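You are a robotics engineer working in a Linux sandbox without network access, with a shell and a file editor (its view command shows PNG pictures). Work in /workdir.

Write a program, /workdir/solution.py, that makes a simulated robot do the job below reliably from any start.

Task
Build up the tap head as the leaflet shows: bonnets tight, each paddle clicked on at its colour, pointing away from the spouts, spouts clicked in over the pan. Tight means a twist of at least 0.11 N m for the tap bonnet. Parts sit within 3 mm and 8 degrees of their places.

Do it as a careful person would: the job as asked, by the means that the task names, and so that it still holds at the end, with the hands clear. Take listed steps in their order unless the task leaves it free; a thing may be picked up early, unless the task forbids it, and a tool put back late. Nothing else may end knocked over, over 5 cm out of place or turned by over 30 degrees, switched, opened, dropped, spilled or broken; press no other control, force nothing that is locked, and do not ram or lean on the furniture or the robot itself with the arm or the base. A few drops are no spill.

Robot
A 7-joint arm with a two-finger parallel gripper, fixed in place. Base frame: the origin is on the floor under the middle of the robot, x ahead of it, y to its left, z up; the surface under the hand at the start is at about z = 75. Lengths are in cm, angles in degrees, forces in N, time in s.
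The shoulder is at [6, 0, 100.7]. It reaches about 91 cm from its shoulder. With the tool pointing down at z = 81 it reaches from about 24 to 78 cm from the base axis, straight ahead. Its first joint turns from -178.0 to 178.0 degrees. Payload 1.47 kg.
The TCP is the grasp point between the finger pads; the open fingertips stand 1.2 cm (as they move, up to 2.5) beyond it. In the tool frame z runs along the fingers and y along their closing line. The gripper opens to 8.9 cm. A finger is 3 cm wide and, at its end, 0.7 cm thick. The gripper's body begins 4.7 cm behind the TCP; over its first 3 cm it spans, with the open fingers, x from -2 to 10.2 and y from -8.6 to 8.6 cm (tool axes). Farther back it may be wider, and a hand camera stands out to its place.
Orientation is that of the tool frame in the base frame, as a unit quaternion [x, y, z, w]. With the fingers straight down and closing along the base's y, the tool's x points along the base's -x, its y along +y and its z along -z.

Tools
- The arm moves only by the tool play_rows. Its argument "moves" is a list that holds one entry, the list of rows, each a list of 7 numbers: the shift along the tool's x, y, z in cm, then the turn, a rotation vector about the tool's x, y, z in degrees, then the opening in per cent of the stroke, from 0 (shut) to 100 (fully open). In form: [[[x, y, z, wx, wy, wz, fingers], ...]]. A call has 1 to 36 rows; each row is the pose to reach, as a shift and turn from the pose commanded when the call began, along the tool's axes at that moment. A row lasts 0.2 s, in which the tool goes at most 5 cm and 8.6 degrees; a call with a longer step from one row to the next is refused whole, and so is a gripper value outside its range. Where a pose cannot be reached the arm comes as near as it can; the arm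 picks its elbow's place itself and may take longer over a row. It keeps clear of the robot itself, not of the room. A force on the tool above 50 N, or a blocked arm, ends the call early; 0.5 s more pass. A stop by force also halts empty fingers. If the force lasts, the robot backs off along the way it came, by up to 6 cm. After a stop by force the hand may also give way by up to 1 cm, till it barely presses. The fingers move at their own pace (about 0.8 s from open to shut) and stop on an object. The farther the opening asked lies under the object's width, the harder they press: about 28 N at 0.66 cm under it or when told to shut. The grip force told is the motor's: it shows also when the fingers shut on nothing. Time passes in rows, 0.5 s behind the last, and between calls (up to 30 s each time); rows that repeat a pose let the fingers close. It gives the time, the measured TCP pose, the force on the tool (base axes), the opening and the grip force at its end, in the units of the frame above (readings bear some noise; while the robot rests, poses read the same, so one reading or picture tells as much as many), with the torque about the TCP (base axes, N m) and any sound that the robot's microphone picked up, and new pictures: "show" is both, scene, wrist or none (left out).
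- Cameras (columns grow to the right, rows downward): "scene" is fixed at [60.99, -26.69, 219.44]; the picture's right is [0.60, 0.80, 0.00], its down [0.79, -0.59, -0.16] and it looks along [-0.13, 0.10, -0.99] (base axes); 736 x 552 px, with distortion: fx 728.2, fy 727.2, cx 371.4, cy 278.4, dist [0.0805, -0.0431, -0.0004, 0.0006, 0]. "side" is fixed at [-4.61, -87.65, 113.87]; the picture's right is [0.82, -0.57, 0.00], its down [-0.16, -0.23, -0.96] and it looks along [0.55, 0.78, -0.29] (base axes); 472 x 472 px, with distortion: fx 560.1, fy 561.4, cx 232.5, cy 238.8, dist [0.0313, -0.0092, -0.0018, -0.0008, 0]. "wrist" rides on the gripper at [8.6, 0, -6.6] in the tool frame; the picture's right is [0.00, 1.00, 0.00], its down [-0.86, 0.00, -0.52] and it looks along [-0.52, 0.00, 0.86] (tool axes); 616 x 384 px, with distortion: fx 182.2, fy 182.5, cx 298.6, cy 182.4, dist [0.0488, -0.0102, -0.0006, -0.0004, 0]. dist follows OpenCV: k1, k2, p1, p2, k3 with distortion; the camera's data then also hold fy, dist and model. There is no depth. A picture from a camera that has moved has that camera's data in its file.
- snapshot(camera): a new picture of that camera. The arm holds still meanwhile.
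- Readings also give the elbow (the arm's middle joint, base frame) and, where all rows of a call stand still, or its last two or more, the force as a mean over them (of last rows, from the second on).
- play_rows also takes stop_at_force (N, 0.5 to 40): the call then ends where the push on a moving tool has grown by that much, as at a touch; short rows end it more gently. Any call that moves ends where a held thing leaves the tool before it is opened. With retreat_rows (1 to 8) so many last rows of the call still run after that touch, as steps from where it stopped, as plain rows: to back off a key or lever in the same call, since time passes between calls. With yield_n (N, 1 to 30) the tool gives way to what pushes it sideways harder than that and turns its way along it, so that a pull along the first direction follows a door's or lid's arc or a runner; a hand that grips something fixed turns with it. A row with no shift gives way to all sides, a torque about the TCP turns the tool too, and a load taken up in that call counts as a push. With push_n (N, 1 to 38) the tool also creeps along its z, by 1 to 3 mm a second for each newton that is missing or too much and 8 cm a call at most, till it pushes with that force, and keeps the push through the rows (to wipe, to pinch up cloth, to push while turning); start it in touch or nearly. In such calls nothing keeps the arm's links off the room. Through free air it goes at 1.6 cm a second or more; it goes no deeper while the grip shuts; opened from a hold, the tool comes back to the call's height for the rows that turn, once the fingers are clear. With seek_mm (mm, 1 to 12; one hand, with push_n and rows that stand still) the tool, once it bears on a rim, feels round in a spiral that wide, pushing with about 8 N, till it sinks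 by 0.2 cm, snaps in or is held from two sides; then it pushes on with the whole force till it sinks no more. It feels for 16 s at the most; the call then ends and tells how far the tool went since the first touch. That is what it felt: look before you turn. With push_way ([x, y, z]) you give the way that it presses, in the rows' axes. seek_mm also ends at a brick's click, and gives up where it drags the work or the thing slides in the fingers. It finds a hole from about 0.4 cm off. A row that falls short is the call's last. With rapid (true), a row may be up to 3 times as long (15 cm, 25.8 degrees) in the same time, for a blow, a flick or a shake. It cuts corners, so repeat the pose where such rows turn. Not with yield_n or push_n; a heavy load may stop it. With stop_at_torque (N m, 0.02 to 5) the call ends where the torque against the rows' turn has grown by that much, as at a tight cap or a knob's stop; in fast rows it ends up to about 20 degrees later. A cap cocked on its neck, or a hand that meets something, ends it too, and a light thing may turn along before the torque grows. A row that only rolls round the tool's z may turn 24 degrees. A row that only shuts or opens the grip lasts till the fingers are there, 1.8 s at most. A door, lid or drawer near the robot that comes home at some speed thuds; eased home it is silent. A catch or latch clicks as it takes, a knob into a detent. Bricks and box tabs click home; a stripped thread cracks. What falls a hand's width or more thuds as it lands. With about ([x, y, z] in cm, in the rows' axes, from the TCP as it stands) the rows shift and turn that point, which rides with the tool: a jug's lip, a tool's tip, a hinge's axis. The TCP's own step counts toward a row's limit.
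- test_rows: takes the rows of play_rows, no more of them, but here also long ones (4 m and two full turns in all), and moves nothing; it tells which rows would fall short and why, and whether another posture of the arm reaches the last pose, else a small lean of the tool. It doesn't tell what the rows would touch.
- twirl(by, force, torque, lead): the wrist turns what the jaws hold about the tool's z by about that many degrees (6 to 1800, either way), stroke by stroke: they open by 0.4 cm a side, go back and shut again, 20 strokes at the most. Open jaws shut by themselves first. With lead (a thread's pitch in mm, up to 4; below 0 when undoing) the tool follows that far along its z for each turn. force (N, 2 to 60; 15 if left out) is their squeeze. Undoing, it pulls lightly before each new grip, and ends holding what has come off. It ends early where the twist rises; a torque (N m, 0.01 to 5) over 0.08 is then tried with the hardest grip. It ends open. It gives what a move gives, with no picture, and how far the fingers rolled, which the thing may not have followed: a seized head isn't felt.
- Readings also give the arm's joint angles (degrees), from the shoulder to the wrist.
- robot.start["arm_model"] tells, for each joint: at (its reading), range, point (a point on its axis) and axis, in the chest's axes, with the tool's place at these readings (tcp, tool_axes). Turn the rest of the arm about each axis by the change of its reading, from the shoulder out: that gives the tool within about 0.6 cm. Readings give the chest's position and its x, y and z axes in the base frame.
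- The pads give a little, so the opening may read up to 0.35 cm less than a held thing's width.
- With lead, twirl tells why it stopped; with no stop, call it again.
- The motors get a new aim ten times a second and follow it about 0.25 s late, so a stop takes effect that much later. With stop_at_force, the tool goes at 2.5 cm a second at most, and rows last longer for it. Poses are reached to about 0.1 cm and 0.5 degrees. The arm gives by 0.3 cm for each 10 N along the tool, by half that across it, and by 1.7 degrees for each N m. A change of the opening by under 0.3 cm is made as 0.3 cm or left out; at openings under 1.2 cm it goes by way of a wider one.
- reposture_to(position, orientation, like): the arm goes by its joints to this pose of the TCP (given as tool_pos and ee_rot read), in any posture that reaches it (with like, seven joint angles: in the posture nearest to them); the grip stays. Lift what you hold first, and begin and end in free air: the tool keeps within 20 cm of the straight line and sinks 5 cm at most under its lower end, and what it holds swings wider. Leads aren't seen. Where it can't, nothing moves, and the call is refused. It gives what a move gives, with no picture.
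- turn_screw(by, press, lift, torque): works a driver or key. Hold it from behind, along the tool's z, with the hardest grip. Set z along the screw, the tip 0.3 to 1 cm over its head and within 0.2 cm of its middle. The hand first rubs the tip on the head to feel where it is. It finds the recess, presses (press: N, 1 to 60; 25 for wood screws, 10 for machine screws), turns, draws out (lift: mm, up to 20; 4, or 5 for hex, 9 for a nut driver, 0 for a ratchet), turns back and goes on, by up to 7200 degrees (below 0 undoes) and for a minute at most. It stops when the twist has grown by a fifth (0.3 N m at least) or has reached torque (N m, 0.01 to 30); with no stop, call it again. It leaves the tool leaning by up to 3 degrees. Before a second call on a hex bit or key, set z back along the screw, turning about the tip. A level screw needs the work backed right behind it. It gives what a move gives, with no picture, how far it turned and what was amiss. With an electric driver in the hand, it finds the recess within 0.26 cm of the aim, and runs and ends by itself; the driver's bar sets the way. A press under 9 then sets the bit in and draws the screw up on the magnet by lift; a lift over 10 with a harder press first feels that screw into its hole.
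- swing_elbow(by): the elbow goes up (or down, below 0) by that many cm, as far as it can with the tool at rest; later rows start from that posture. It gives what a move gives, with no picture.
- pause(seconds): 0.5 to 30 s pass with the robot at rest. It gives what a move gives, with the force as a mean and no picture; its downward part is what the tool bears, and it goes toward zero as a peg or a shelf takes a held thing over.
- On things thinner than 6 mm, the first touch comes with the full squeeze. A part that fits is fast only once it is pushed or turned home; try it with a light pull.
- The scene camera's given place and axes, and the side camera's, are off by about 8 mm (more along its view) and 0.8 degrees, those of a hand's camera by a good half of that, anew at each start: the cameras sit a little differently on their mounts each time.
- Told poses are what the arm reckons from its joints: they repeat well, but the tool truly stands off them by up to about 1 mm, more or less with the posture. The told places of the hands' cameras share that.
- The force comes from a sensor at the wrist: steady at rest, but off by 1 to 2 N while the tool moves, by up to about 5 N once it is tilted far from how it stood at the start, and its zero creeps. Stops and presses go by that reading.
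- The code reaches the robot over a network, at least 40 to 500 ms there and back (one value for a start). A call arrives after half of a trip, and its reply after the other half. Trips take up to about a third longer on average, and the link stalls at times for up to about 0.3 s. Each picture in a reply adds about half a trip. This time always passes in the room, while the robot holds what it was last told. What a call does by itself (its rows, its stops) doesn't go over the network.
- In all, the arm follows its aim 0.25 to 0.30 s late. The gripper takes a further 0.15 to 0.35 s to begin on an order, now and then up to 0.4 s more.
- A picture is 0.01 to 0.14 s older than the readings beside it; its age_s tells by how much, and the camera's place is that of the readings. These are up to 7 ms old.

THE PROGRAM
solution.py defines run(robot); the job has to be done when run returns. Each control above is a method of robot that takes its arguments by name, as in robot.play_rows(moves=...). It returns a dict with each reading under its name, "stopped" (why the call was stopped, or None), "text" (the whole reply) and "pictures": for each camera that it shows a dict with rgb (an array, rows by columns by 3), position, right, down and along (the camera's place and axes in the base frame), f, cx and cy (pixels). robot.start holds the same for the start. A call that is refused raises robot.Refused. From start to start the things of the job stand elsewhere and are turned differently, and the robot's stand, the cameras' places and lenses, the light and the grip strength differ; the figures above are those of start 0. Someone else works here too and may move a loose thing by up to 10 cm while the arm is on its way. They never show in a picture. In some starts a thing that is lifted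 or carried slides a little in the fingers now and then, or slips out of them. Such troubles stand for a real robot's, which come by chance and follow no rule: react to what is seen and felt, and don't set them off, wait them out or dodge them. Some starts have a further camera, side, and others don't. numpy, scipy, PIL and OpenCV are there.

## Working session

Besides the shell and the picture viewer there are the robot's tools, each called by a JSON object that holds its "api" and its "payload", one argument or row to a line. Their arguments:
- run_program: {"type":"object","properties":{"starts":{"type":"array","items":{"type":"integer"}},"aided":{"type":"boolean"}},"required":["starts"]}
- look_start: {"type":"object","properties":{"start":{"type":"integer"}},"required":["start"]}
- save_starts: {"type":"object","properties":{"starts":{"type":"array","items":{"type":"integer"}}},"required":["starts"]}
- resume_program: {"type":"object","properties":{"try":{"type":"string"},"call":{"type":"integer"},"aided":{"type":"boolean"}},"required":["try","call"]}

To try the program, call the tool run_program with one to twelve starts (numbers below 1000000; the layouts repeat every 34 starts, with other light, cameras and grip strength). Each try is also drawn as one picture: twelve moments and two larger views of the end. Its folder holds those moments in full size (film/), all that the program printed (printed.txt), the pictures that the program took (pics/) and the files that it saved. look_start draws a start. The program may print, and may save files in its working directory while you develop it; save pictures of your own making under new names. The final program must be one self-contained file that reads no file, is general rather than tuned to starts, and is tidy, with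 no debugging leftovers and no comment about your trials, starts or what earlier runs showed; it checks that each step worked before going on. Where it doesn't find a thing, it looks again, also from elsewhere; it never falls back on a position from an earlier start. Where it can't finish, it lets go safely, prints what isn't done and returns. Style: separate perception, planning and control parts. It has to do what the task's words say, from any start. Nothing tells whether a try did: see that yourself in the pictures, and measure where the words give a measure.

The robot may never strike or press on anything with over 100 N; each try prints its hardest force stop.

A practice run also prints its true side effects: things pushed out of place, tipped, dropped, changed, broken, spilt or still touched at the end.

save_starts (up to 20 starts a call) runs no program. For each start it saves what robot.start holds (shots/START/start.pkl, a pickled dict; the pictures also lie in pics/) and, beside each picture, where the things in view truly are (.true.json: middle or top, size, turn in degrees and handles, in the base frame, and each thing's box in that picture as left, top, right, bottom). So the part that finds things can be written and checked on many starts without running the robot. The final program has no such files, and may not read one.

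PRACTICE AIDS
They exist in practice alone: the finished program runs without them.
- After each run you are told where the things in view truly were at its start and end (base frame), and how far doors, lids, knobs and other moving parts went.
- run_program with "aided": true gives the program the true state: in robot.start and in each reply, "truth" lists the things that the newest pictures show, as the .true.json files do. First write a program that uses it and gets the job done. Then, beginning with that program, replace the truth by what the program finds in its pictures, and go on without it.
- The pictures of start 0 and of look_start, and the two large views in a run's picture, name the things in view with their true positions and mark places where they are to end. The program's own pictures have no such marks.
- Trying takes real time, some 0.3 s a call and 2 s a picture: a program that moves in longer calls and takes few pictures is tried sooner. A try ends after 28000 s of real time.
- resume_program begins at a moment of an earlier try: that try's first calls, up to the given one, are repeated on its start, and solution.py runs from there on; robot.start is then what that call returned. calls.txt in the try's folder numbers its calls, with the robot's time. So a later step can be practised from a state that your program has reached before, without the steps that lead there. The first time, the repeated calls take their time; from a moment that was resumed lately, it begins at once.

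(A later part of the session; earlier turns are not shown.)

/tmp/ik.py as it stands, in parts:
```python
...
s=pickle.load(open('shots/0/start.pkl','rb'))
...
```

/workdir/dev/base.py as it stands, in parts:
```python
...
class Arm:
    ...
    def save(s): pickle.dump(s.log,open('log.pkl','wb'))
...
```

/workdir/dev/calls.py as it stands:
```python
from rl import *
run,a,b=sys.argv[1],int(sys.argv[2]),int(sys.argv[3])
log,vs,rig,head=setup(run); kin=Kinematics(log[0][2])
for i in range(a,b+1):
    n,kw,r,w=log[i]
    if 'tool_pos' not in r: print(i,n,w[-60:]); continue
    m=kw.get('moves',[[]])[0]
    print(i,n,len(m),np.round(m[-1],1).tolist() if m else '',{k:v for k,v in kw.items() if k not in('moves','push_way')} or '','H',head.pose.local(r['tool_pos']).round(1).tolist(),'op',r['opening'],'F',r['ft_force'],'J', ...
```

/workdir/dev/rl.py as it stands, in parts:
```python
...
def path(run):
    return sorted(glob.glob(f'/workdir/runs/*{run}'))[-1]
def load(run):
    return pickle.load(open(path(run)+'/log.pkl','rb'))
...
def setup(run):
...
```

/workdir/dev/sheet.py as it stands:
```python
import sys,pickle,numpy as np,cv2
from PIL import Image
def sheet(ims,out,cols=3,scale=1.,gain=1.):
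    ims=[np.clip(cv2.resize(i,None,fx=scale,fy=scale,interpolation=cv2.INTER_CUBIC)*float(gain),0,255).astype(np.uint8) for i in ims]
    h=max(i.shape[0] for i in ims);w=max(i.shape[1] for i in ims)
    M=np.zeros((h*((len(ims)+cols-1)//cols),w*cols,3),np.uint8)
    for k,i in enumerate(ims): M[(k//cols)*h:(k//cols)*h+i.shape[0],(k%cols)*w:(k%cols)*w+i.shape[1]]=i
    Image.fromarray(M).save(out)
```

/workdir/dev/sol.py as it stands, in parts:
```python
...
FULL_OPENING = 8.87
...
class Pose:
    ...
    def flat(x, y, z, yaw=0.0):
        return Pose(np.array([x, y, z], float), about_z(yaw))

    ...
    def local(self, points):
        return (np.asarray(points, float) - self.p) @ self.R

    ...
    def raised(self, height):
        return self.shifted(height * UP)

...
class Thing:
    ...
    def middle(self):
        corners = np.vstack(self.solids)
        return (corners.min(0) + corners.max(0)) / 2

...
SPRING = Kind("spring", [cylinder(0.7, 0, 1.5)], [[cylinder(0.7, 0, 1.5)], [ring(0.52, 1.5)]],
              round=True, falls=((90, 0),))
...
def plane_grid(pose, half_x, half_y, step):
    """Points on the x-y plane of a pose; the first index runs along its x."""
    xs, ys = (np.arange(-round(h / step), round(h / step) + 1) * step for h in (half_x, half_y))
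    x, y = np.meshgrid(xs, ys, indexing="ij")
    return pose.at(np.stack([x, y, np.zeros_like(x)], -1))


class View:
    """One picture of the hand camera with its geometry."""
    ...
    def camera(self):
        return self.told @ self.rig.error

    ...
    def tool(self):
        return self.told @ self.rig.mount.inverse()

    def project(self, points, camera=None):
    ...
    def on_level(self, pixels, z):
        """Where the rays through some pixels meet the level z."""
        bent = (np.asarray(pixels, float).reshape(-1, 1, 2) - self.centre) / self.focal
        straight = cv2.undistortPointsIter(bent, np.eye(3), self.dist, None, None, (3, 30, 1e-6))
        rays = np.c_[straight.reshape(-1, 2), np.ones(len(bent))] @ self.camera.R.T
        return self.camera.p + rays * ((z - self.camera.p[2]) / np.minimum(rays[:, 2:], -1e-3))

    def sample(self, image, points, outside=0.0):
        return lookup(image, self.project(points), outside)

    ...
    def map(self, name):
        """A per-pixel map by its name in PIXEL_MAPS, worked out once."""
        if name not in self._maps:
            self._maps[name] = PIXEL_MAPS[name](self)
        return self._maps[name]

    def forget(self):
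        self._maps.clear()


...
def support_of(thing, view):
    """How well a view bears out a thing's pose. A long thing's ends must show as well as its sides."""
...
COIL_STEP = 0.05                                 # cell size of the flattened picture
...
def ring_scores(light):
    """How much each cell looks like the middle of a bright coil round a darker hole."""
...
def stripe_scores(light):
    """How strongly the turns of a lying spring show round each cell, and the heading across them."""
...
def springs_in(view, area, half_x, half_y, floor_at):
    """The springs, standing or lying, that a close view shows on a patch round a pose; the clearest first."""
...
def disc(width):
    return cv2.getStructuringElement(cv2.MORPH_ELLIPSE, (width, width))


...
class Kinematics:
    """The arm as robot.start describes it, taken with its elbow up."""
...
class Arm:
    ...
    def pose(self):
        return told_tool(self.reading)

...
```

{"api": "run_program", "payload": {
  "starts": [231,232,234,236],
  "aided": true
}}

```text
start 231: the program ran to its end; ended at 1236 s after 536 calls; force stops 0; side effects: none; picture: runs/038_start231/film.png
truly, at the start (base frame, cm): drip pan middle [32.2, 19.5, 76.0], turned -90.0 degrees; drip grille middle [32.4, -11.7, 76.6], turned -73.0 degrees; tap plunger middle [40.4, 18.9, 77.3], turned 47.0 degrees; tap spring middle [26.8, 31.8, 75.7], turned 92.0 degrees; tap plunger middle [29.6, 38.9, 77.3], turned 40.0 degrees; tap spring middle [45.4, 10.0, 76.3], turned 108.0 degrees; tap plunger middle [42.7, 23.0, 77.3], turned 76.0 degrees; tap spring middle [67.6, 35.1, 75.7], turned -35.0 degrees; tap bonnet middle [42.1, 39.5, 75.9], turned -164.0 degrees; red tap paddle middle [43.9, -27.3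, 76.0], turned 53.0 degrees; spout middle [42.8, -19.1, 79.3], turned 4.0 degrees; tap bonnet middle [54.9, 38.9, 75.9], turned -159.0 degrees; yellow tap paddle middle [54.2, -36.3, 76.0], turned -175.0 degrees; spout middle [48.8, -18.7, 79.3], turned 4.0 degrees; tap bonnet middle [69.1, 42.8, 75.9], turned 30.0 degrees; blue tap paddle middle [62.9, -32.5, 76.0], turned -110.0 degrees
truly, at the end (base frame, cm): drip pan middle [45.4, 5.9, 76.6], turned -90.0 degrees; drip grille middle [45.3, 6.1, 77.6], turned -90.0 degrees; tap plunger middle [55.4, 6.0, 81.9], turned 70.0 degrees; tap spring middle [55.5, -2.5, 81.5], turned 43.0 degrees; tap plunger middle [55.4, 14.5, 81.9], turned 22.0 degrees; tap spring middle [55.4, 14.5, 81.6], turned 128.0 degrees; tap plunger middle [55.5, -2.5, 81.9], turned 46.0 degrees; tap bonnet middle [55.5, 14.5, 81.9], turned -159.0 degrees; red tap paddle middle [57.3, 14.5, 83.8], turned -90.0 degrees; spout middle [48.6, 14.5, 81.6], turned -90.0 degrees; tap bonnet middle [55.5, -2.5, 81.9], turned -179.0 degrees; yellow tap paddle middle [57.3, 6.0, 83.8], turned -90.0 degrees; spout middle [48.7, -2.5, 81.6], turned -90.0 degrees; tap bonnet middle [55.5, 6.0, 81.9], turned 5.0 degrees; blue tap paddle middle [57.4, -2.5, 83.8], turned -90.0 degrees; spout middle [48.7, 5.9, 81.6], turned -88.0 degrees
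real 556 cpu 31 | [536] The tap head is built up.

start 232: the program ran to its end; ended at 1147 s after 484 calls; force stops 0; side effects: none; picture: runs/038_start232/film.png
truly, at the start (base frame, cm): drip pan middle [39.4, 29.1, 76.0], turned -85.0 degrees; drip grille middle [37.3, 0.3, 76.6], turned -105.0 degrees; tap plunger middle [64.9, 56.2, 77.3], turned 137.0 degrees; tap spring middle [53.5, 30.5, 75.7], turned 1.0 degrees; tap plunger middle [67.6, 40.9, 77.3], turned -154.0 degrees; tap spring middle [54.0, 50.0, 75.7], turned -172.0 degrees; tap plunger middle [66.7, 14.5, 77.3], turned 145.0 degrees; tap spring middle [69.2, 24.8, 75.7], turned 89.0 degrees; tap bonnet middle [45.2, 47.4, 75.9], turned 68.0 degrees; red tap paddle middle [40.9, -18.7, 76.0], turned -72.0 degrees; spout middle [51.5, -11.5, 79.3], turned -18.0 degrees; tap bonnet middle [62.2, 43.2, 75.9], turned 107.0 degrees; yellow tap paddle middle [51.6, -28.1, 76.0], turned -68.0 degrees; spout middle [57.3, -13.3, 79.3], turned -18.0 degrees; tap bonnet middle [57.9, 60.3, 75.9], turned 49.0 degrees; blue tap paddle middle [70.2, -21.5, 76.0], turned -94.0 degrees
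truly, at the end (base frame, cm): drip pan middle [50.3, 16.1, 76.6], turned -90.0 degrees; drip grille middle [50.3, 16.1, 77.6], turned -90.0 degrees; tap plunger middle [60.5, 24.6, 81.9], turned 95.0 degrees; tap spring middle [60.5, 7.5, 81.5], turned 11.0 degrees; tap plunger middle [60.5, 16.1, 81.9], turned -169.0 degrees; tap spring middle [60.4, 16.1, 81.6], turned 153.0 degrees; tap bonnet middle [60.5, 24.5, 81.9], turned 55.0 degrees; red tap paddle middle [62.3, 24.5, 83.8], turned -91.0 degrees; spout middle [53.6, 15.9, 81.6], turned -88.0 degrees; tap bonnet middle [60.5, 16.0, 81.9], turned 91.0 degrees; yellow tap paddle middle [62.3, 16.0, 83.8], turned -91.0 degrees; spout middle [53.6, 7.5, 81.6], turned -89.0 degrees; tap bonnet middle [60.5, 7.5, 81.9], turned -55.0 degrees; blue tap paddle middle [62.3, 7.6, 83.8], turned -89.0 degrees; spout middle [53.6, 24.5, 81.6], turned -90.0 degrees; spout holder middle [58.0, -10.4, 75.9], turned -107.0 degrees
real 527 cpu 24 | [484] The tap head is built up.

start 234: the program ran to its end; ended at 1344 s after 474 calls; force stops 0; side effects: none; picture: runs/038_start234/film.png
truly, at the start (base frame, cm): drip pan middle [41.3, 18.7, 76.0], turned -99.0 degrees; drip grille middle [41.8, -28.8, 76.6], turned 93.0 degrees; tap plunger middle [74.8, 4.1, 77.3], turned -138.0 degrees; tap spring middle [74.1, 9.5, 75.7], turned 20.0 degrees; tap plunger middle [48.6, 12.8, 77.3], turned -166.0 degrees; tap spring middle [49.2, -3.0, 75.7], turned 97.0 degrees; tap plunger middle [68.0, 32.6, 77.3], turned 47.0 degrees; tap spring middle [38.3, 40.3, 75.7], turned -143.0 degrees; tap bonnet middle [43.3, 37.9, 75.9], turned 147.0 degrees; red tap paddle middle [50.3, -31.2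, 76.0], turned -34.0 degrees; spout middle [55.3, -17.8, 79.3], turned 13.0 degrees; tap bonnet middle [50.1, 46.6, 75.9], turned 169.0 degrees; yellow tap paddle middle [59.2, -26.1, 76.0], turned -99.0 degrees; spout middle [61.2, -16.5, 79.3], turned 13.0 degrees; tap bonnet middle [64.3, 38.7, 75.9], turned 21.0 degrees; blue tap paddle middle [72.1, -32.4, 76.0], turned 45.0 degrees
truly, at the end (base frame, cm): drip pan middle [55.2, 6.1, 76.6], turned -90.0 degrees; drip grille middle [55.2, 6.0, 77.6], turned 90.0 degrees; tap plunger middle [65.5, 14.6, 81.9], turned 168.0 degrees; tap spring middle [65.5, 14.6, 81.6], turned 155.0 degrees; tap plunger middle [65.5, -2.5, 81.9], turned 177.0 degrees; tap spring middle [65.5, 6.1, 81.5], turned 91.0 degrees; tap plunger middle [65.5, 6.0, 81.9], turned 28.0 degrees; tap spring middle [65.5, -2.4, 81.5], turned -155.0 degrees; tap bonnet middle [65.5, 6.0, 81.9], turned 91.0 degrees; red tap paddle middle [67.3, 14.5, 83.8], turned -92.0 degrees; spout middle [58.6, 14.5, 81.6], turned -89.0 degrees; tap bonnet middle [65.5, 14.5, 81.9], turned 102.0 degrees; yellow tap paddle middle [67.3, 6.0, 83.8], turned -90.0 degrees; spout middle [58.7, -2.5, 81.6], turned -90.0 degrees; tap bonnet middle [65.5, -2.5, 81.9], turned -15.0 degrees; blue tap paddle middle [67.4, -2.5, 83.8], turned -90.0 degrees
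real 549 cpu 24 | [474] The tap head is built up.

start 236: the program ran to its end; ended at 1214 s after 543 calls; force stops 1, the hardest at 63 N; side effects: none; picture: runs/038_start236/film.png
truly, at the start (base frame, cm): drip pan middle [42.6, 25.2, 76.0], turned -97.0 degrees; drip grille middle [42.6, -0.8, 76.6], turned -99.0 degrees; tap plunger middle [68.0, 38.5, 77.3], turned -150.0 degrees; tap spring middle [69.6, 30.6, 75.7], turned 71.0 degrees; tap plunger middle [69.0, 54.4, 77.3], turned 10.0 degrees; tap spring middle [69.3, 25.0, 75.7], turned 103.0 degrees; tap plunger middle [63.4, 27.6, 77.3], turned -99.0 degrees; tap spring middle [78.9, 42.7, 75.7], turned -20.0 degrees; tap bonnet middle [50.9, 39.9, 75.9], turned 103.0 degrees; red tap paddle middle [49.9, -23.7, 76.0], turned -172.0 degrees; spout middle [50.9, -9.9, 79.3], turned -30.0 degrees; tap bonnet middle [67.3, 46.8, 75.9], turned 178.0 degrees; yellow tap paddle middle [72.2, -18.0, 76.0], turned 103.0 degrees; spout middle [56.1, -12.9, 79.3], turned -30.0 degrees; tap bonnet middle [62.8, 38.9, 75.9], turned -8.0 degrees; blue tap paddle middle [68.5, -29.9, 76.0], turned -76.0 degrees
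truly, at the end (base frame, cm): drip pan middle [55.3, 10.9, 76.6], turned -90.0 degrees; drip grille middle [55.2, 11.0, 77.6], turned -90.0 degrees; tap plunger middle [65.4, 19.6, 81.9], turned -159.0 degrees; tap spring middle [65.5, 2.5, 81.6], turned -14.0 degrees; tap plunger middle [65.4, 2.5, 81.9], turned 4.0 degrees; tap spring middle [65.6, 11.0, 81.5], turned -113.0 degrees; tap plunger middle [65.5, 11.0, 81.9], turned -163.0 degrees; tap spring middle [65.4, 19.6, 81.5], turned 16.0 degrees; tap bonnet middle [65.5, 19.5, 81.9], turned 85.0 degrees; red tap paddle middle [67.3, 19.5, 83.8], turned -90.0 degrees; spout middle [58.6, 19.5, 81.6], turned -90.0 degrees; tap bonnet middle [65.5, 2.5, 81.9], turned 139.0 degrees; yellow tap paddle middle [67.3, 11.0, 83.8], turned -91.0 degrees; spout middle [58.7, 2.5, 81.6], turned -90.0 degrees; tap bonnet middle [65.5, 11.0, 81.9], turned -30.0 degrees; blue tap paddle middle [67.3, 2.5, 83.8], turned -92.0 degrees
real 549 cpu 38 | [543] The tap head is built up.
```

```bash
cd /workdir && for s in 231 232 234 236; do echo == $s; grep -E "While|traced" runs/038_start$s/out.txt | cut -c1-190; done; cat dev/rl.py
```

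```text
== 231
[68] While fitting the pan: the pan is not where it was
== 232
== 234
== 236
[159] While fitting the spring of the red valve: the spring was not gripped well
[213] While fitting the spring of the yellow valve: the arm fell short of a pose
[214] While fitting the spring of the yellow valve: the arm was stopped: stopped in row 3: the force on the tool passed its limit at 63 N (the readings are from after the stop); the commande
"""helpers to load run logs"""
import sys,pickle,glob; sys.path.insert(0,'/workdir/dev')
import numpy as np,cv2
import sol
from sol import *
from sheet import sheet
def path(run):
    return sorted(glob.glob(f'/workdir/runs/*{run}'))[-1]
def load(run):
    return pickle.load(open(path(run)+'/log.pkl','rb'))
def pic(r,c='wrist'):
    p=dict(r['pictures'][c]); p['rgb']=cv2.imdecode(p['rgb'],1); return p
def views(log,rig=None):
    s=log[0][2]
    rig=rig or Rig(told_tool(s).inverse()@told_camera(s['pictures']['wrist']))
    out=[];op=s['opening']
    for i,(n,kw,r,w) in enumerate(log):
        op=r.get('opening',op)
        if 'wrist' in r['pictures']:
            v=View(pic(r),op,rig); v.i=i; v.where=w; v.truth=r.get('truth'); out.append(v)
    return out,rig
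SH=np.array([6,0,100.7])
def setup(run):
    log=load(run); vs,rig=views(log)
    f=path(run)+'/calib.pkl'
    import os
    if os.path.exists(f):
        rig.error,rig.wood,rig.white,rig.mount,hp,hc=[Pose(*x) if isinstance(x,list) else x for x in pickle.load(open(f,'rb'))]; head=Head(hp,hc)
    else:
        cal=[v for v in vs if 'calibrate' in v.where][-8:]
        ms=[]
        for v in cal:
            ms.append(told_tool(log[v.i-1][2]).inverse()@v.told)
        rig.mount=Pose(np.mean([m.p for m in ms],0),Rotation.from_matrix([m.R for m in ms]).mean().as_matrix())
        head=find_head(cal[0],SH); m=calibrate(cal,head,rig); learn_colours(cal,head,rig)
        pickle.dump([[x.p,x.R] if isinstance(x,Pose) else x for x in (rig.error,rig.wood,rig.white,rig.mount,head.pose,head.colours)],open(f,'wb'))
    for v in vs: v.forget()
    return log,vs,rig,head
def truths(vs):
    T={}
    for v in vs:
        for t in v.truth or []: T[(t['name'],tuple(t['centre']))]=t
    return list(T.values())
SURV=['014_start1','014_start10']+[f'015_start{k}' for k in (36,39,45,48,50,55,58,59,62,66,34)]
def true_thing(t):
    n=t['name']; c=np.array(t['centre']); z=t['foot_top_z'][0]; y=t['yaw']; d=lambda a: about_z(a)[:,0]
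    if t['tilt']>45:
        k={'tap spring':SPRING}.get(n)
        if k is None: return None
        return Thing(k,k.laid(1,Pose.flat(c[0],c[1],c[2]-.7,y+180)))
    if 'pan' in n: return Thing(PAN,Pose.flat(c[0],c[1],z,y+90))
    if 'grille' in n: return Thing(GRILLE,Pose.flat(c[0],c[1],z,y+90))
    if 'plunger' in n: return Thing(PLUNGER,Pose.flat(c[0],c[1],z))
    if 'spring' in n: return Thing(SPRING,Pose.flat(c[0],c[1],z))
    if 'bonnet' in n: return Thing(BONNET,Pose.flat(c[0],c[1],z))
    if 'paddle' in n: c=c-1.85*d(y+90); return Thing(PADDLE,Pose.flat(c[0],c[1],z,y+90),n.split()[0])
    if 'spout' in n:
        c=c-2.85*d(y-90); R=about_z(y+90)@turn([0,-3,0]); return Thing(SPOUT,Pose(np.r_[c[:2],z+.4]+0.1*d(y+90),R))
def overlay(v,things,half=40,scale=4,gain=1.3,centre=None):
    c=v.project(np.vstack(things[0].solids).mean(0) if centre is None else centre).round().astype(int)
    M=np.array([[scale,0,-(c[0]-half)*scale+(scale-1)/2],[0,scale,-(c[1]-half)*scale+(scale-1)/2]],float)
    im=np.clip(cv2.warpAffine(v.rgb,M,(2*half*scale,2*half*scale),flags=cv2.INTER_CUBIC)*gain,0,255).astype(np.uint8)
    for t,col in zip(things,[(0,255,0),(255,0,255),(0,255,255)]*9):
        P=np.vstack([outline(v,[t.pose.at(s) for s in g])[0] for g in t.kind.looks])
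        for p in v.project(P)@M[:,:2].T+M[:,2]: cv2.circle(im,tuple(np.round(p).astype(int).tolist()),0 if scale<4 else 1,col,-1)
    return im
def near_views(vs,p,dmax=38,steep=.6):
    out=[v for v in vs if np.linalg.norm(v.camera.p-p)<dmax and unit(v.camera.p-p)[2]>steep and (v.sample(v.map('open'),p+ring(1.2,0.5,6))>.99).all()]
    return sorted(out,key=lambda v:np.linalg.norm(v.camera.p-p))
def stock_of(run):
    log,vs,rig,head=setup(run); sv=[v for v in vs if 'survey' in v.where or 'calibrate' in v.where][:18]
    st=Stock(head,[Thing(TAP_HEAD,head.pose)]); st.update(sv); return st,Kinematics(log[0][2]),[t for t in map(true_thing,truths(sv)) if t],rig
KINDS={k.name:k for k in (PAN,GRILLE,PLUNGER,SPRING,BONNET,PADDLE,SPOUT,RACK,PEG_PLATE,TAP_HEAD)}
def untuple(t): return t and t[0] in KINDS and Thing(KINDS[t[0]],Pose(t[1],t[2]),t[3],t[4]) or None
def traced_state(run,n):
    """stock as it was after the look round that followed trace n"""
    log,vs,rig,head=setup(run); d=pickle.load(open(path(run)+f'/trace_{n:04d}.pkl','rb'))
    things=[t for t in map(untuple,d['things']) if t]
    fixed=[t for t in things if t.kind is TAP_HEAD or (t.support==0 and np.abs(head.pose.local(t.pose.p)[:2]).max()<12)]
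    wit=[v for v in vs if v.i in d['snaps']]
    found=find_dropped(untuple(d['part']),wit,[c.astype(np.float32)/255 for c in d['changes']],things)
    st=Stock(head,fixed)
    if found: found.witnesses=wit; st.loose.append(found)
    sv=[v for v in vs if v.i>n and 'survey' in v.where][:10]
    if len(sv)==10: st.update(sv)
    return st,Kinematics(log[0][2]),found,wit,vs,d
```

```bash
cd /workdir && sed -n '/^\[13[0-9]\]/,/^\[25[0-9]\]/p' runs/038_start236/out.txt | cut -c1-150 | head -40; dev/py dev/calls.py 038_start236 200 222 j | cut -c1-230
```

```text
[131] fitting the plunger of the blue valve
[133]   seen plunger 0.49 [0.13 0.16] [69.01 54.41 75.  ]
[136]   seen plunger 0.51 [0.   0.03] [69.01 54.44 75.  ]
[138]   took plunger 0 0 0.57 22.9 [ 82.  41.  80.   1. -36. 181.]
[144]   down 0.01
[149] fitting the spring of the red valve
[153]   seen spring 0.93 [ 0.15 -0.03] [69.62 30.61 75.  ]
[157]   seen spring 0.51 [0. 0.] [69.62 30.61 75.  ]
[159]   took spring 0 0 0.63 0.0 [ 70.  26.  78.  -0.  -0. 324.]
[159] While fitting the spring of the red valve: the spring was not gripped well
[187]   seen spring 0.92 [ 0.13 -0.13] [78.89 42.65 75.  ]
[190]   seen spring 0.62 [0. 0.] [78.89 42.65 75.  ]
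[192]   took spring 0 0 1.47 18.6 [ 83.  31.  78. -13. -34. 159.]
[198]   down -0.03
[203] fitting the spring of the yellow valve
[207]   seen spring 0.91 [ 0.07 -0.05] [69.32 25.03 75.  ]
[210]   seen spring 0.26 [0. 0.] [69.32 25.03 75.  ]
[212]   took spring 0 0 1.6 23.6 [67. 21. 78. -0. -0. 19.]
[213] While fitting the spring of the yellow valve: the arm fell short of a pose
[214] While fitting the spring of the yellow valve: the arm was stopped: stopped in row 3: the force on the tool passed its limit at 63 N (the reading
[247]   seen spring 0.82 [ 0.07 -0.05] [44.61 47.35 75.  ]
[250]   seen spring 0.49 [0. 0.] [44.61 47.35 75.  ]
200 play_rows 3 [2.4, 0.0, -3.2, 0.0, 0.0, 0.0, 26.7]  H [-0.6, 7.5, 13.8] op 2.35 F [0.1, -0.4, -0.1] J [6, 20, 8, 114, 50, 27, -84]  un>do_all>persist>fit>let_go>rise>follow>play>call
201 play_rows 9 [-5.2, -4.1, 0.1, -15.9, -20.4, 33.9, 26.7]  H [-6.3, 6.5, 10.7] op 2.35 F [0.0, -0.1, -0.2] J [25, 16, -7, 121, 3, 28, -2]  in_place>look_at>look_down>travel>follow>play>call
202 play_rows 3 [0.0, 0.0, 0.0, 0.0, 0.0, 0.0, 100.0]  H [-6.3, 6.5, 10.7] op 8.88 F [0.0, -0.3, -0.2] J [25, 16, -7, 121, 3, 28, -2]  _place>look_at>look_down>travel>set_grip>play>call
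203 snapshot run>run>do_all>persist>fit>in_place>look_at>look_down>look
204 play_rows 3 [-1.9, 7.2, -2.5, -1.8, 0.1, 7.1, 100.0]  H [-6.5, -1.2, 12.6] op 8.88 F [0.1, -0.1, -0.4] J [20, 11, -10, 125, 4, 29, -3]  ght_stem>look_at>look_down>travel>follow>play>call
205 snapshot ll>persist>fit>seat_spring>right_stem>look_at>look_down>look
206 play_rows 7 [5.6, -18.1, 5.1, -7.1, -9.7, 38.4, 100.0]  H [-3.2, 17.9, 9.1] op 8.88 F [0.1, -0.3, -0.1] J [38, 37, -12, 87, 4, 53, 54]  >inspect>look_at>look_down>travel>follow>play>call
207 snapshot persist>fit>seat_spring>fetch>inspect>look_at>look_down>look
208 play_rows 3 [0.0, 0.0, 0.0, 0.0, 0.0, 0.0, 33.8]  H [-3.1, 17.9, 9.1] op 3.0 F [-0.1, 0.0, 0.1] J [38, 37, -12, 87, 4, 54, 54]  t>seat_spring>fetch>take>travel>set_grip>play>call
209 play_rows 16 [7.6, 0.9, 1.8, -4.8, -3.5, 111.9, 33.8]  H [3.2, 13.4, 8.0] op 3.0 F [-0.1, 0.1, -0.1] J [40, 53, -30, 67, 26, 66, 150]  fit>seat_spring>fetch>take>travel>follow>play>call
210 snapshot run>run>do_all>persist>fit>seat_spring>fetch>take>look
211 play_rows 16 [-0.1, -0.0, 4.8, -0.3, -0.1, -0.2, 33.8] {'stop_at_force': 4.0} H [3.3, 13.4, 3.2] op 3.0 F [0.0, 0.1, 0.0] J [38, 57, -28, 68, 27, 62, 148]  pring>fetch>take>close_in>feel><genexpr>>play>call
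212 play_rows 3 [0.0, 0.0, 0.0, 0.0, 0.0, 0.0, 7.9]  H [3.4, 13.8, 3.2] op 1.6 F [3.8, 4.7, 0.0] J [39, 57, -28, 68, 27, 62, 148]  fit>seat_spring>fetch>take>grip>set_grip>play>call
213 play_rows 4 [0.0, 0.0, -2.0, 0.0, 0.0, 0.0, 7.9]  H [3.4, 13.8, 3.2] op 1.6 F [21.3, 10.7, -30.2] J [39, 56, -28, 68, 27, 61, 148]  t>fit>seat_spring>fetch>take>move>follow>play>call
214 play_rows 4 [-0.0, 0.0, -5.0, 0.0, 0.0, 0.0, 7.9]  H [3.5, 13.9, 3.6] op 1.47 F [5.6, 3.3, 0.4] J [39, 56, -28, 68, 27, 61, 148] stopped in row 3: the force on the tool passed its limit at  do_all>persist>free_the_hand>rise>fo
215 play_rows 4 [-0.1, 0.0, -5.0, 0.0, 0.0, 0.0, 7.9]  H [3.3, 13.8, 8.5] op 1.47 F [0.1, 0.2, 0.1] J [39, 52, -29, 67, 25, 67, 149]  do_all>persist>free_the_hand>rise>follow>play>call
216 play_rows 22 [1.4, 26.4, -1.4, -0.9, 0.2, -150.4, 7.9]  H [-14.8, 33.0, 10.0] op 1.47 F [0.0, -0.2, 0.1] J [44, 37, 0, 85, 0, 58, 34]  ee_the_hand>set_down>carry>travel>follow>play>call
217 play_rows 9 [-5.0, -4.5, 3.8, -0.1, -0.2, -40.1, 7.9]  H [-20.6, 36.6, 6.1] op 1.47 F [0.1, -0.1, 0.1] J [46, 38, 6, 90, -5, 53, 3]  ee_the_hand>set_down>carry>travel>follow>play>call
218 snapshot run>run>do_all>persist>free_the_hand>set_down>carry>look
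219 play_rows 25 [0.2, 0.0, 3.7, -0.1, 0.3, -0.3, 7.9] {'stop_at_force': 2.5} H [-20.4, 36.7, 3.3] op 1.47 F [-0.1, 0.0, 0.1] J [46, 41, 6, 90, -5, 49, 3] stopped in row 21: the force on the tool changed by as much  st>free_the_ha
220 play_rows 3 [0.0, 0.0, 0.0, 0.0, 0.0, 0.0, 25.6]  H [-20.4, 36.7, 3.3] op 2.29 F [0.1, -0.1, 0.2] J [46, 41, 6, 90, -5, 49, 3]  t>free_the_hand>set_down>let_go>set_grip>play>call
221 play_rows 3 [-0.0, -0.0, -3.0, 0.0, 0.0, 0.0, 25.6]  H [-20.5, 36.7, 6.3] op 2.29 F [0.0, -0.1, -0.3] J [45, 38, 7, 90, -5, 53, 3]  ree_the_hand>set_down>let_go>rise>follow>play>call
222 play_rows 10 [8.5, 19.2, -11.1, -3.6, 24.9, 15.2, 100.0]  H [-0.1, 31.1, 17.4] op 8.84 F [0.1, -0.3, 0.1] J [34, 36, 2, 82, -3, 37, 1]  all>persist>look_round>survey>fly>follow>play>call
```

```bash
cd /workdir && cat >> dev/rl.py <<'E'
def bare_views(run, like):
    """views of a run without recorder; calibration from a recorded run of the same start"""
    import json,os
    from PIL import Image
    log,vs,rig,head=setup(like); out=[]
    for f in sorted(glob.glob(path(run)+'/pics/*_wrist.json'),key=lambda f:int(os.path.basename(f).split('_')[0])):
        p=json.load(open(f)); p['rgb']=np.asarray(Image.open(f[:-4]+'png').convert('RGB'))
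        v=View(p,FULL_OPENING,rig); v.i=int(os.path.basename(f).split('_')[0]); out.append(v)
    return out,rig,head,Kinematics(log[0][2])
E
cat > /tmp/w.py <<'E'
from rl import *
vs,rig,head,kin=bare_views('037_start232','038_start232')
sp=Thing(SPRING,Pose.flat(53.5,30.5,75))
for v in vs:
    if v.i>185 and v.camera.p[2]<97:
        area=Pose.flat(53.5,30.5,75.05)
        f=springs_in(v,area,.8,.8,lambda p:75.0)
        print(v.i, head.pose.local(v.camera.p).round(1), head.pose.local(v.tool.p).round(1), [(s.middle.round(2),s.rest,round(s.support,2)) for s in f], round(support_of(sp,v),2))
E
dev/py /tmp/w.py | cut -c1-200 | head -50; grep -n "spring" runs/038_start232/out.txt | cut -c1-150 | head -20
```

```text
187 [12.9 16.2 14.7] [8.6 8.8 8.1] [] 0.23
194 [ 7.3 12.8 20.3] [-0.1  8.5 13.6] [(array([54.68, 30.49, 75.75]), 0, 0.66)] 0.34
202 [-0.   8.5 19.4] [-6.   5.8 10.7] [] 0.28
204 [-0.1  0.  21.2] [-6.3 -1.9 12.5] [] 0.24
206 [-6.3 33.8 13.5] [-11.8  27.3   6.8] [] 0.21
209 [-1.1 40.6 14.8] [-6.5 34.   8.1] [] 0.0
216 [ 7.9  2.9 20.2] [-0.1 -0.  13.5] [] 0.25
224 [-0.2 -0.1 19.3] [-6.4 -1.9 10.6] [] 0.25
226 [-0.1 -8.4 21.2] [-6.5 -9.4 12.6] [] 0.23
228 [-6.9 14.4 16.6] [-7.9  6.5  9.2] [] 0.28
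254 [-0.  -8.6 19.3] [-6.4 -9.5 10.6] [] 0.23
256 [-0.1 -8.4 21.2] [-6.6 -9.4 12.5] [] 0.22
258 [  9.  -24.4  20.7] [  1.4 -26.8  13.3] [] 0.0
284 [-0.  -8.4 19.3] [-6.5 -9.3 10.6] [] 0.22
286 [-0.1 -8.6 21.3] [-6.6 -9.5 12.6] [] 0.23
288 [  7.1 -15.2  16.6] [  3.5 -19.6   7.4] [] 0.0
313 [-0.1 -8.3 19.3] [-6.6 -9.2 10.6] [] 0.22
315 [-0.1 -8.6 21.2] [-6.5 -9.5 12.5] [] 0.23
317 [  6.6 -18.2  16.6] [  0.1 -18.    8. ] [] 0.0
343 [ 0.  -8.4 19.3] [-6.4 -9.4 10.6] [] 0.23
345 [-0.1 -8.5 21.2] [-6.5 -9.4 12.5] [] 0.24
347 [ 1.8 47.9 16.7] [ 1.1 45.7  6.1] [] 0.0
374 [-0.  -8.5 19.2] [-6.5 -9.4 10.5] [] 0.22
376 [-0.1 -8.5 21.2] [-6.6 -9.4 12.5] [] 0.24
378 [-9.2 51.2 16.6] [-13.6  44.5   9.2] [] 0.0
403 [ 0.  -8.5 19.3] [-6.5 -9.5 10.6] [] 0.22
405 [-0.1 -8.5 21.2] [-6.5 -9.4 12.5] [] 0.23
408 [-13.5  20.6  14.4] [-20.   15.1   7.8] [(array([53.03, 30.98, 75.7 ]), 1, 0.65)] 0.18
433 [ 0.  -8.5 19.3] [-6.4 -9.5 10.7] [] 0.22
435 [-0.1 -8.4 21.1] [-6.5 -9.4 12.5] [] 0.22
437 [-10.5  49.8  13.8] [-11.7  42.    6.4] [] 0.0
462 [ 0.1 -8.5 19.3] [-6.4 -9.4 10.6] [] 0.23
464 [-0.  -8.5 21.2] [-6.5 -9.4 12.5] [] 0.23
466 [-7.  47.2 13.5] [-11.5  40.7   6.1] [] 0.0
491 [-0.1 -8.6 19.3] [-6.6 -9.5 10.7] [] 0.22
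493 [-0.1 -8.4 21.2] [-6.5 -9.4 12.5] [] 0.24
495 [-9.4 49.7 20.6] [-13.1  44.4  12. ] [] 0.0
36:[148] fitting the spring of the red valve
37:[152]   seen spring 0.83 [-0.01 -0.02] [69.04 24.86 75.  ]
38:[155]   seen spring 0.39 [0. 0.] [69.04 24.86 75.  ]
39:[157]   took spring 0 0 1.49 22.3 [ 68.  22.  78.   0.  -0. 218.]
41:[168] fitting the spring of the yellow valve
42:[172]   seen spring 0.83 [-0.04  0.04] [54.01 50.06 75.  ]
43:[175]   seen spring 0.47 [0. 0.] [54.01 50.06 75.  ]
44:[177]   took spring 0 0 1.4 18.8 [ 69.  46.  78.  -0.  -0. 184.]
46:[188] fitting the spring of the blue valve
47:[192]   seen spring 0.63 [-0.15  0.51] [53.44 30.9  75.7 ]
48:[195]   seen spring 0.19 [0. 0.] [53.44 30.9  75.7 ]
49:[197]   took spring 1 0 1.36 18.4 [ 57.  33.  78.   0.  -0. 236.]
50:[207]   seen spring 0.88 [ 0.   -0.85] [39.45 29.66 75.  ]
51:[210]   seen spring 0.43 [0. 0.] [39.45 29.66 75.  ]
52:[212]   took spring 0 0 1.43 23.1 [ 45.  42.  78.   0.  -0. 178.]
```

```bash
cd /workdir && cat > /tmp/w.py <<'E'
from rl import *
from PIL import Image
vs,rig,head,kin=bare_views('037_start232','038_start232')
log,vs2,_,_=setup('038_start232')
V={v.i:v for v in vs}; W={v.i:v for v in vs2}
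ims=[]
for v in (V[228],V[408],W[192],W[195]):
    P=plane_grid(Pose.flat(53.5,30.5,76.25),2.5,2.5,5/320)
    ims.append(np.clip(v.sample(v.rgb,P)[::-1,::-1]*1.4,0,255).astype(np.uint8))
    points = plane_grid(Pose.flat(53.5,30.5,76.45), 1.8,1.8, COIL_STEP)
    light = np.log(v.sample(v.map("light"), points) + 0.15 * v.map("level"))
    st,h=stripe_scores(light); print(v.i,st.max().round(2),ring_scores(light).max().round(2),v.map('level'))
Image.fromarray(np.hstack(ims)).save('v/a.png')
print([ (t['centre'],t['tilt'],t['yaw']) for t in W[192].truth if 'spring' in t['name']])
E
dev/py /tmp/w.py
```

```text
228 0.59 0.49 113.0
408 0.93 0.48 103.33333587646484
192 0.62 0.5 113.0
195 0.22 0.45 105.0
[([53.5, 30.5, 75.7], 90, 1.0), ([60.4, 16.1, 81.5], 0, 153.0), ([60.5, 24.5, 81.5], 0, 62.0)]
```

View /workdir/v/a.png

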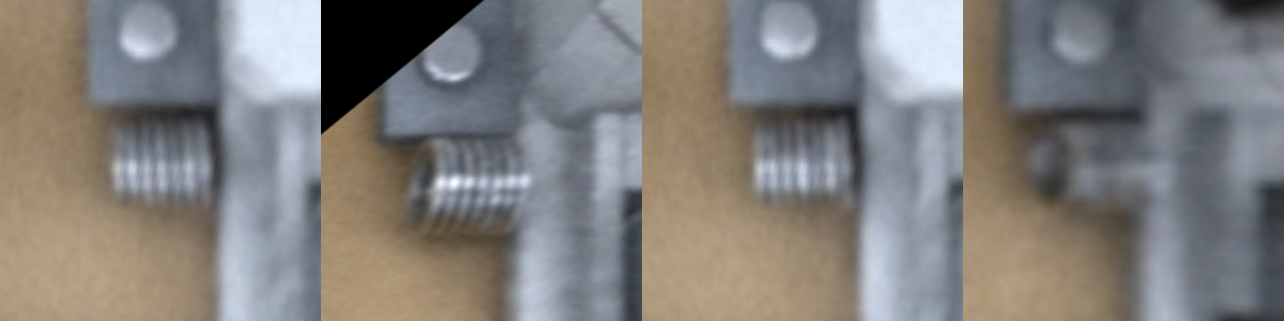

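```bash
cd /workdir && cat > dev/stripes.py <<'E'
from rl import *
import os
from multiprocessing import Pool
def one(run):
    try: log,vs,rig,head=setup(run)
    except Exception as e: return []
    out=[]
    for v in vs:
        if 'look_down' not in v.where or not v.truth: continue
        if not ('seat_spring>fetch' in v.where or 'clear_pocket' in v.where or 'comb' in v.where or ('inspect' in v.where and v.i%3==0)): continue
        sp=[t for t in v.truth if t['name']=='tap spring']
        z=75.6 if 'clear_pocket>search' in v.where else 75
        area=Pose.flat(*v.camera.p[:2],z)
        points=plane_grid(area.raised(1.4),5,5,COIL_STEP)
        light=np.log(v.sample(v.map('light'),points)+.15*v.map('level'))
        shown=cv2.erode(v.sample(v.map('open'),points),disc(15),borderValue=0)>.99
        st,h=stripe_scores(light); st=st*shown; far=np.ones(st.shape,bool); d=v.camera.p[2]-z-1.3
        for t in sp:
            c=np.array(t['centre']); q=v.on_level(v.project(c+[0,0,.5]),z+1.4)[0]
            r=np.linalg.norm(points-q,axis=-1); far&=r>1.5
            if t['tilt']>60 and c[2]<77 and r.min()<.1 and np.linalg.norm((c-v.camera.p)[:2])<3.5: out.append(('pos',run,v.i,d,st[r<.5].max(),None))
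        k=np.unravel_index(np.argmax(st*far),st.shape)
        out.append(('neg',run,v.i,d,st[k],head.pose.local(points[k]).round(0)[:2]))
        v.forget()
    return out
if __name__=='__main__':
    runs=[os.path.basename(p) for p in sorted(glob.glob('runs/*')) if os.path.exists(p+'/log.pkl') and int(os.path.basename(p)[:3]) in (23,26,27,28,29,30,32,33,38)]
    R=sum(Pool(2).map(one,runs),[])
    pickle.dump(R,open('/tmp/stripes.pkl','wb'))
E
time dev/py dev/stripes.py; cat > /tmp/w.py <<'E'
import pickle,numpy as np
R=pickle.load(open('/tmp/stripes.pkl','rb'))
P=sorted([r for r in R if r[0]=='pos'],key=lambda r:r[4]); N=sorted([r for r in R if r[0]=='neg'],key=lambda r:-r[4])
print(len(P),len(N)); print([(r[1][4:],round(r[3]),round(float(r[4]),2)) for r in P[:14]])
print(np.percentile([r[4] for r in P],[10,25,50,75]).round(2), np.percentile([r[4] for r in N],[50,75,90,95,99]).round(2))
print([(round(r[3]),round(float(r[4]),2),tuple(r[5].astype(int).tolist())) for r in N[:45]])
E
dev/py /tmp/w.py
```

```text
21 782
[('start215', 12, 0.22), ('start189', 13, 0.26), ('start180', 14, 0.27), ('start181', 12, 0.28), ('start181', 12, 0.31), ('start232', 15, 0.62), ('start191', 12, 0.73), ('start191', 12, 0.74), ('start214', 15, 0.95), ('start191', 12, 0.99), ('start191', 12, 1.46), ('start214', 12, 1.47), ('start194', 12, 1.62), ('start189', 13, 1.69)]
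[0.27 0.62 1.46 1.92] [0.38 0.5  0.78 1.06 1.28]
[(13, 1.52, (-4, -3)), (14, 1.51, (-10, -20)), (13, 1.44, (-9, -26)), (12, 1.44, (-19, -15)), (15, 1.43, (-12, -10)), (19, 1.43, (-11, -24)), (12, 1.41, (15, 14)), (12, 1.3, (-8, -34)), (16, 1.27, (-13, -14)), (11, 1.27, (14, 14)), (16, 1.24, (-9, -4)), (18, 1.21, (-2, -25)), (12, 1.21, (-25, -27)), (18, 1.2, (2, -33)), (12, 1.19, (18, -5)), (12, 1.19, (-7, -34)), (19, 1.19, (-14, -8)), (15, 1.18, (-5, -33)), (19, 1.17, (-6, -17)), (15, 1.15, (-5, -33)), (15, 1.14, (-5, -33)), (12, 1.14, (-3, -35)), (12, 1.13, (-3, -35)), (12, 1.13, (-21, 46)), (13, 1.11, (-2, -19)), (19, 1.11, (-3, -26)), (12, 1.1, (-3, -35)), (15, 1.1, (-5, -33)), (15, 1.09, (-5, -33)), (12, 1.09, (-3, -35)), (15, 1.09, (-5, -33)), (15, 1.09, (-5, -34)), (19, 1.09, (-10, -25)), (12, 1.08, (-3, -35)), (12, 1.08, (-21, -29)), (12, 1.07, (-1, -29)), (19, 1.07, (-5, -21)), (13, 1.07, (-12, 6)), (12, 1.06, (-3, -35)), (13, 1.06, (-5, 8)), (15, 1.06, (-5, -33)), (12, 1.05, (-3, -35)), (19, 1.05, (6, -19)), (15, 1.04, (-8, -2)), (13, 1.01, (-5, 8))]
real	1m4.237s
user	2m0.645s
sys	0m5.270s
```

```bash
cd /workdir && cat dev/slips.py | head -40; for r in 030 032 033 028 029 027; do for d in runs/${r}_*; do echo -n "$(basename $d):$(grep -c 'left the tool\|slipped' $d/out.txt) "; done; echo; done; grep -hE "down|seek" runs/038_start234/out.txt | awk '{$1=""; printf "%s;",$0}' | cut -c1-900
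```

```text
from rl import *
import glob,os,pickle,re
for d in sorted(glob.glob('runs/0*_start*')):
    if not os.path.exists(d+'/log.pkl') or int(d[5:8])<16 or int(d[5:8]) in (21,): continue
    try: log=pickle.load(open(d+'/log.pkl','rb'))
    except Exception: continue
    out=open(d+'/out.txt').read().splitlines() if os.path.exists(d+'/out.txt') else []
    took={int(m.group(1)):m.group(2) for l in out if (m:=re.match(r'\[(\d+)\]\s+took (\w+ ?(?:paddle)? ?\d?)',l))}
    ev=[]
    for g,(i,name) in enumerate(sorted(took.items())):
        r0=log[i][2]; op=r0['opening']; p0=np.array(r0['tool_pos']); 
        for k in range(i+1,min(i+25,len(log))):
            n,kw,r,w=log[k]
            if 'opening' not in r: continue
            m=kw.get('moves',[[[0]*7]])[0]
            if n=='play_rows' and m[-1][6]*.0887>op: break
            if r['opening']<op-0.35 or 'left the tool' in str(r['stopped']):
                p=np.array(r['tool_pos'])
                ev.append(f"{name.strip()}#{g} t{r['clock']-r0['clock']:.1f} dz{p[2]-p0[2]:.1f} dxy{np.linalg.norm((p-p0)[:2]):.0f} {'ins' if 'insert' in w else ''}"); break
    if ev: print(d[5:],len(took),' | '.join(ev))
030_start200:0 030_start201:0 030_start202:0 030_start203:0 030_start204:0 030_start205:0 030_start206:0 030_start207:0 
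032_start107:0 032_start116:0 032_start158:0 032_start186:0 032_start188:0 032_start189:1 032_start210:2 032_start211:0 
033_start139:0 033_start153:0 033_start175:1 033_start183:1 033_start185:0 033_start210:0 033_start214:0 033_start215:0 
028_start186:1 028_start187:0 028_start188:3 028_start189:4 028_start190:0 028_start191:0 028_start192:0 028_start193:0 
029_start194:0 029_start195:0 029_start196:0 029_start197:0 029_start198:0 029_start199:0 
027_start178:0 027_start179:0 027_start180:0 027_start181:0 027_start182:0 027_start183:1 027_start184:0 027_start185:1 
 down 0.07; down 0.05; down 0.07; down 0.01; down 0.07; down -0.12; down -0.15; down -0.11; down 0.12; down 0.29; down 0.07; down 0.19; down 0.17; down 0.21; down 1.22; seek [-0.11 -0.03 0.11] stopped in row 4: it sank and bears again, or is held from two sides;; down 1.29; seek [-0.09 0.08 0.16] stopped in row 4: it sank and bears again, or is held from two sides;; down 1.21; seek [-0.08 0.03 0.11] stopped in row 4: it sank and bears again, or is held from two sides;;
```

```bash
cd /workdir && cat > /tmp/w.py <<'E'
from rl import *
from PIL import Image
vs,rig,head,kin=bare_views('037_start234','038_start234')
calls=[l.split() for l in open('runs/037_start234/calls.txt') if l[0].isdigit()]
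for v in vs:
    if 500<v.i<780: print(v.i, head.pose.local(v.tool.p).round().astype(int).tolist(), end='; ')
print()
print(' '.join(f"{c[0]}:{c[3][:4]}" for c in calls if 500<int(c[0])<600))
E
dev/py /tmp/w.py; cat dev/sheet.py
```

```text
501 [-6, 7, 13]; 503 [-6, 7, 13]; 513 [-13, -34, 5]; 516 [-8, -32, 8]; 522 [0, 0, 14]; 530 [-6, -1, 13]; 532 [-6, -1, 13]; 542 [3, -34, 6]; 546 [7, -39, 8]; 553 [1, -8, 13]; 560 [-6, -8, 13]; 562 [-6, -8, 13]; 572 [-9, -31, 13]; 575 [-11, -22, 15]; 586 [-5, 8, 12]; 613 [-12, -21, 11]; 627 [0, -42, 17]; 629 [-1, -24, 17]; 631 [-1, -4, 17]; 633 [-1, 15, 17]; 635 [0, 35, 17]; 637 [-16, 33, 19]; 639 [-17, 14, 19]; 641 [-17, -4, 19]; 643 [-17, -22, 19]; 645 [-16, -40, 19]; 647 [-12, 7, 14]; 649 [2, -28, 13]; 653 [1, -19, 15]; 664 [-2, -20, 17]; 666 [-9, -23, 17]; 668 [-6, -12, 18]; 670 [2, -28, 13]; 672 [-1, -40, 17]; 674 [-2, -20, 17]; 676 [-2, 0, 17]; 678 [-2, 19, 17]; 680 [-1, 39, 17]; 682 [-21, 37, 19]; 684 [-22, 17, 19]; 686 [-23, -1, 19]; 688 [-23, -19, 19]; 690 [-22, -37, 19]; 693 [-12, 7, 14]; 695 [-10, -20, 8]; 698 [-1, -19, 10]; 705 [-6, -8, 13]; 707 [-1, -24, 17]; 709 [-9, -4, 17]; 711 [-17, -22, 19]; 713 [-5, -42, 17]; 715 [-6, -27, 17]; 717 [-6, -8, 17]; 719 [-6, 11, 17]; 721 [-5, 31, 17]; 723 [-25, 29, 19]; 725 [-27, 10, 19]; 727 [-27, -8, 19]; 729 [-26, -25, 19]; 731 [-25, -40, 19]; 734 [-12, 7, 14]; 736 [-9, -17, 8]; 740 [-2, -22, 10]; 746 [-20, -22, 7]; 753 [-26, -22, 6]; 756 [-24, -28, 6]; 760 [-16, -28, 8]; 766 [-20, -28, 6]; 773 [-27, -22, 6]; 775 [-13, -21, 6]; 778 [-18, -25, 7]; 
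501:play 502:play 503:play 504:play 505:snap 506:play 507:snap 508:play 509:play 510:play 511:play 512:play 513:play 514:play 515:play 516:play 517:snap 518:play 519:play 520:snap 521:paus 522:play 523:play 524:play 525:play 526:play 527:paus 528:play 529:play 530:snap 531:play 532:play 533:play 534:play 535:play 536:play 537:play 538:play 539:play 540:play 541:play 542:play 543:play 544:play 545:play 546:play 547:play 548:play 549:play 550:play 551:play 552:play 553:play 554:play 555:play 556:snap 557:play 558:play 559:play 560:play 561:play 562:play 563:play 564:play 565:play 566:play 567:play 568:play 569:snap 570:play 571:snap 572:play 573:snap 574:play 575:snap 576:play 577:snap 578:play 579:snap 580:play 581:snap 582:play 583:snap 584:play 585:snap 586:play 587:snap 588:play 589:snap 590:play 591:snap 592:play 593:play 594:snap 595:paus 596:play 597:play 598:play 599:play
import sys,pickle,numpy as np,cv2
from PIL import Image
def sheet(ims,out,cols=3,scale=1.,gain=1.):
    ims=[np.clip(cv2.resize(i,None,fx=scale,fy=scale,interpolation=cv2.INTER_CUBIC)*float(gain),0,255).astype(np.uint8) for i in ims]
    h=max(i.shape[0] for i in ims);w=max(i.shape[1] for i in ims)
    M=np.zeros((h*((len(ims)+cols-1)//cols),w*cols,3),np.uint8)
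    for k,i in enumerate(ims): M[(k//cols)*h:(k//cols)*h+i.shape[0],(k%cols)*w:(k%cols)*w+i.shape[1]]=i
    Image.fromarray(M).save(out)
```

```bash
cd /workdir && cat > /tmp/w.py <<'E'
from rl import *
vs,rig,head,kin=bare_views('037_start234','038_start234')
calls=[l.split() for l in open('runs/037_start234/calls.txt') if l[0].isdigit()]
sn=[int(c[0]) for c in calls if c[3].startswith('snap')]
print(len(sn),len(vs)); M=dict(zip([v.i for v in vs[1:]],sn)); print([(k,M[k]) for k in M if 570<k<700][:12],[(k,M[k]) for k in M if 645<k<800])
V={v.i:v for v in vs}
sheet([V[k].picture[:300,100:500] for k in (575,586,613,649,653,664,698,740,746)],'v/a.png',3,1.0,1.3)
E
dev/py /tmp/w.py
```

```text
314 315
[(572, 517), (575, 520), (586, 530), (613, 556), (627, 569), (629, 571), (631, 573), (633, 575), (635, 577), (637, 579), (639, 581), (641, 583)] [(647, 589), (649, 591), (653, 594), (664, 605), (666, 607), (668, 609), (670, 611), (672, 613), (674, 615), (676, 617), (678, 619), (680, 621), (682, 623), (684, 625), (686, 627), (688, 629), (690, 631), (693, 633), (695, 635), (698, 638), (705, 645), (707, 647), (709, 649), (711, 651), (713, 653), (715, 655), (717, 657), (719, 659), (721, 661), (723, 663), (725, 665), (727, 667), (729, 669), (731, 671), (734, 674), (736, 676), (740, 679), (746, 685), (753, 692), (756, 695), (760, 699), (766, 705), (773, 712), (775, 714), (778, 717), (786, 724), (795, 733), (798, 736)]
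```

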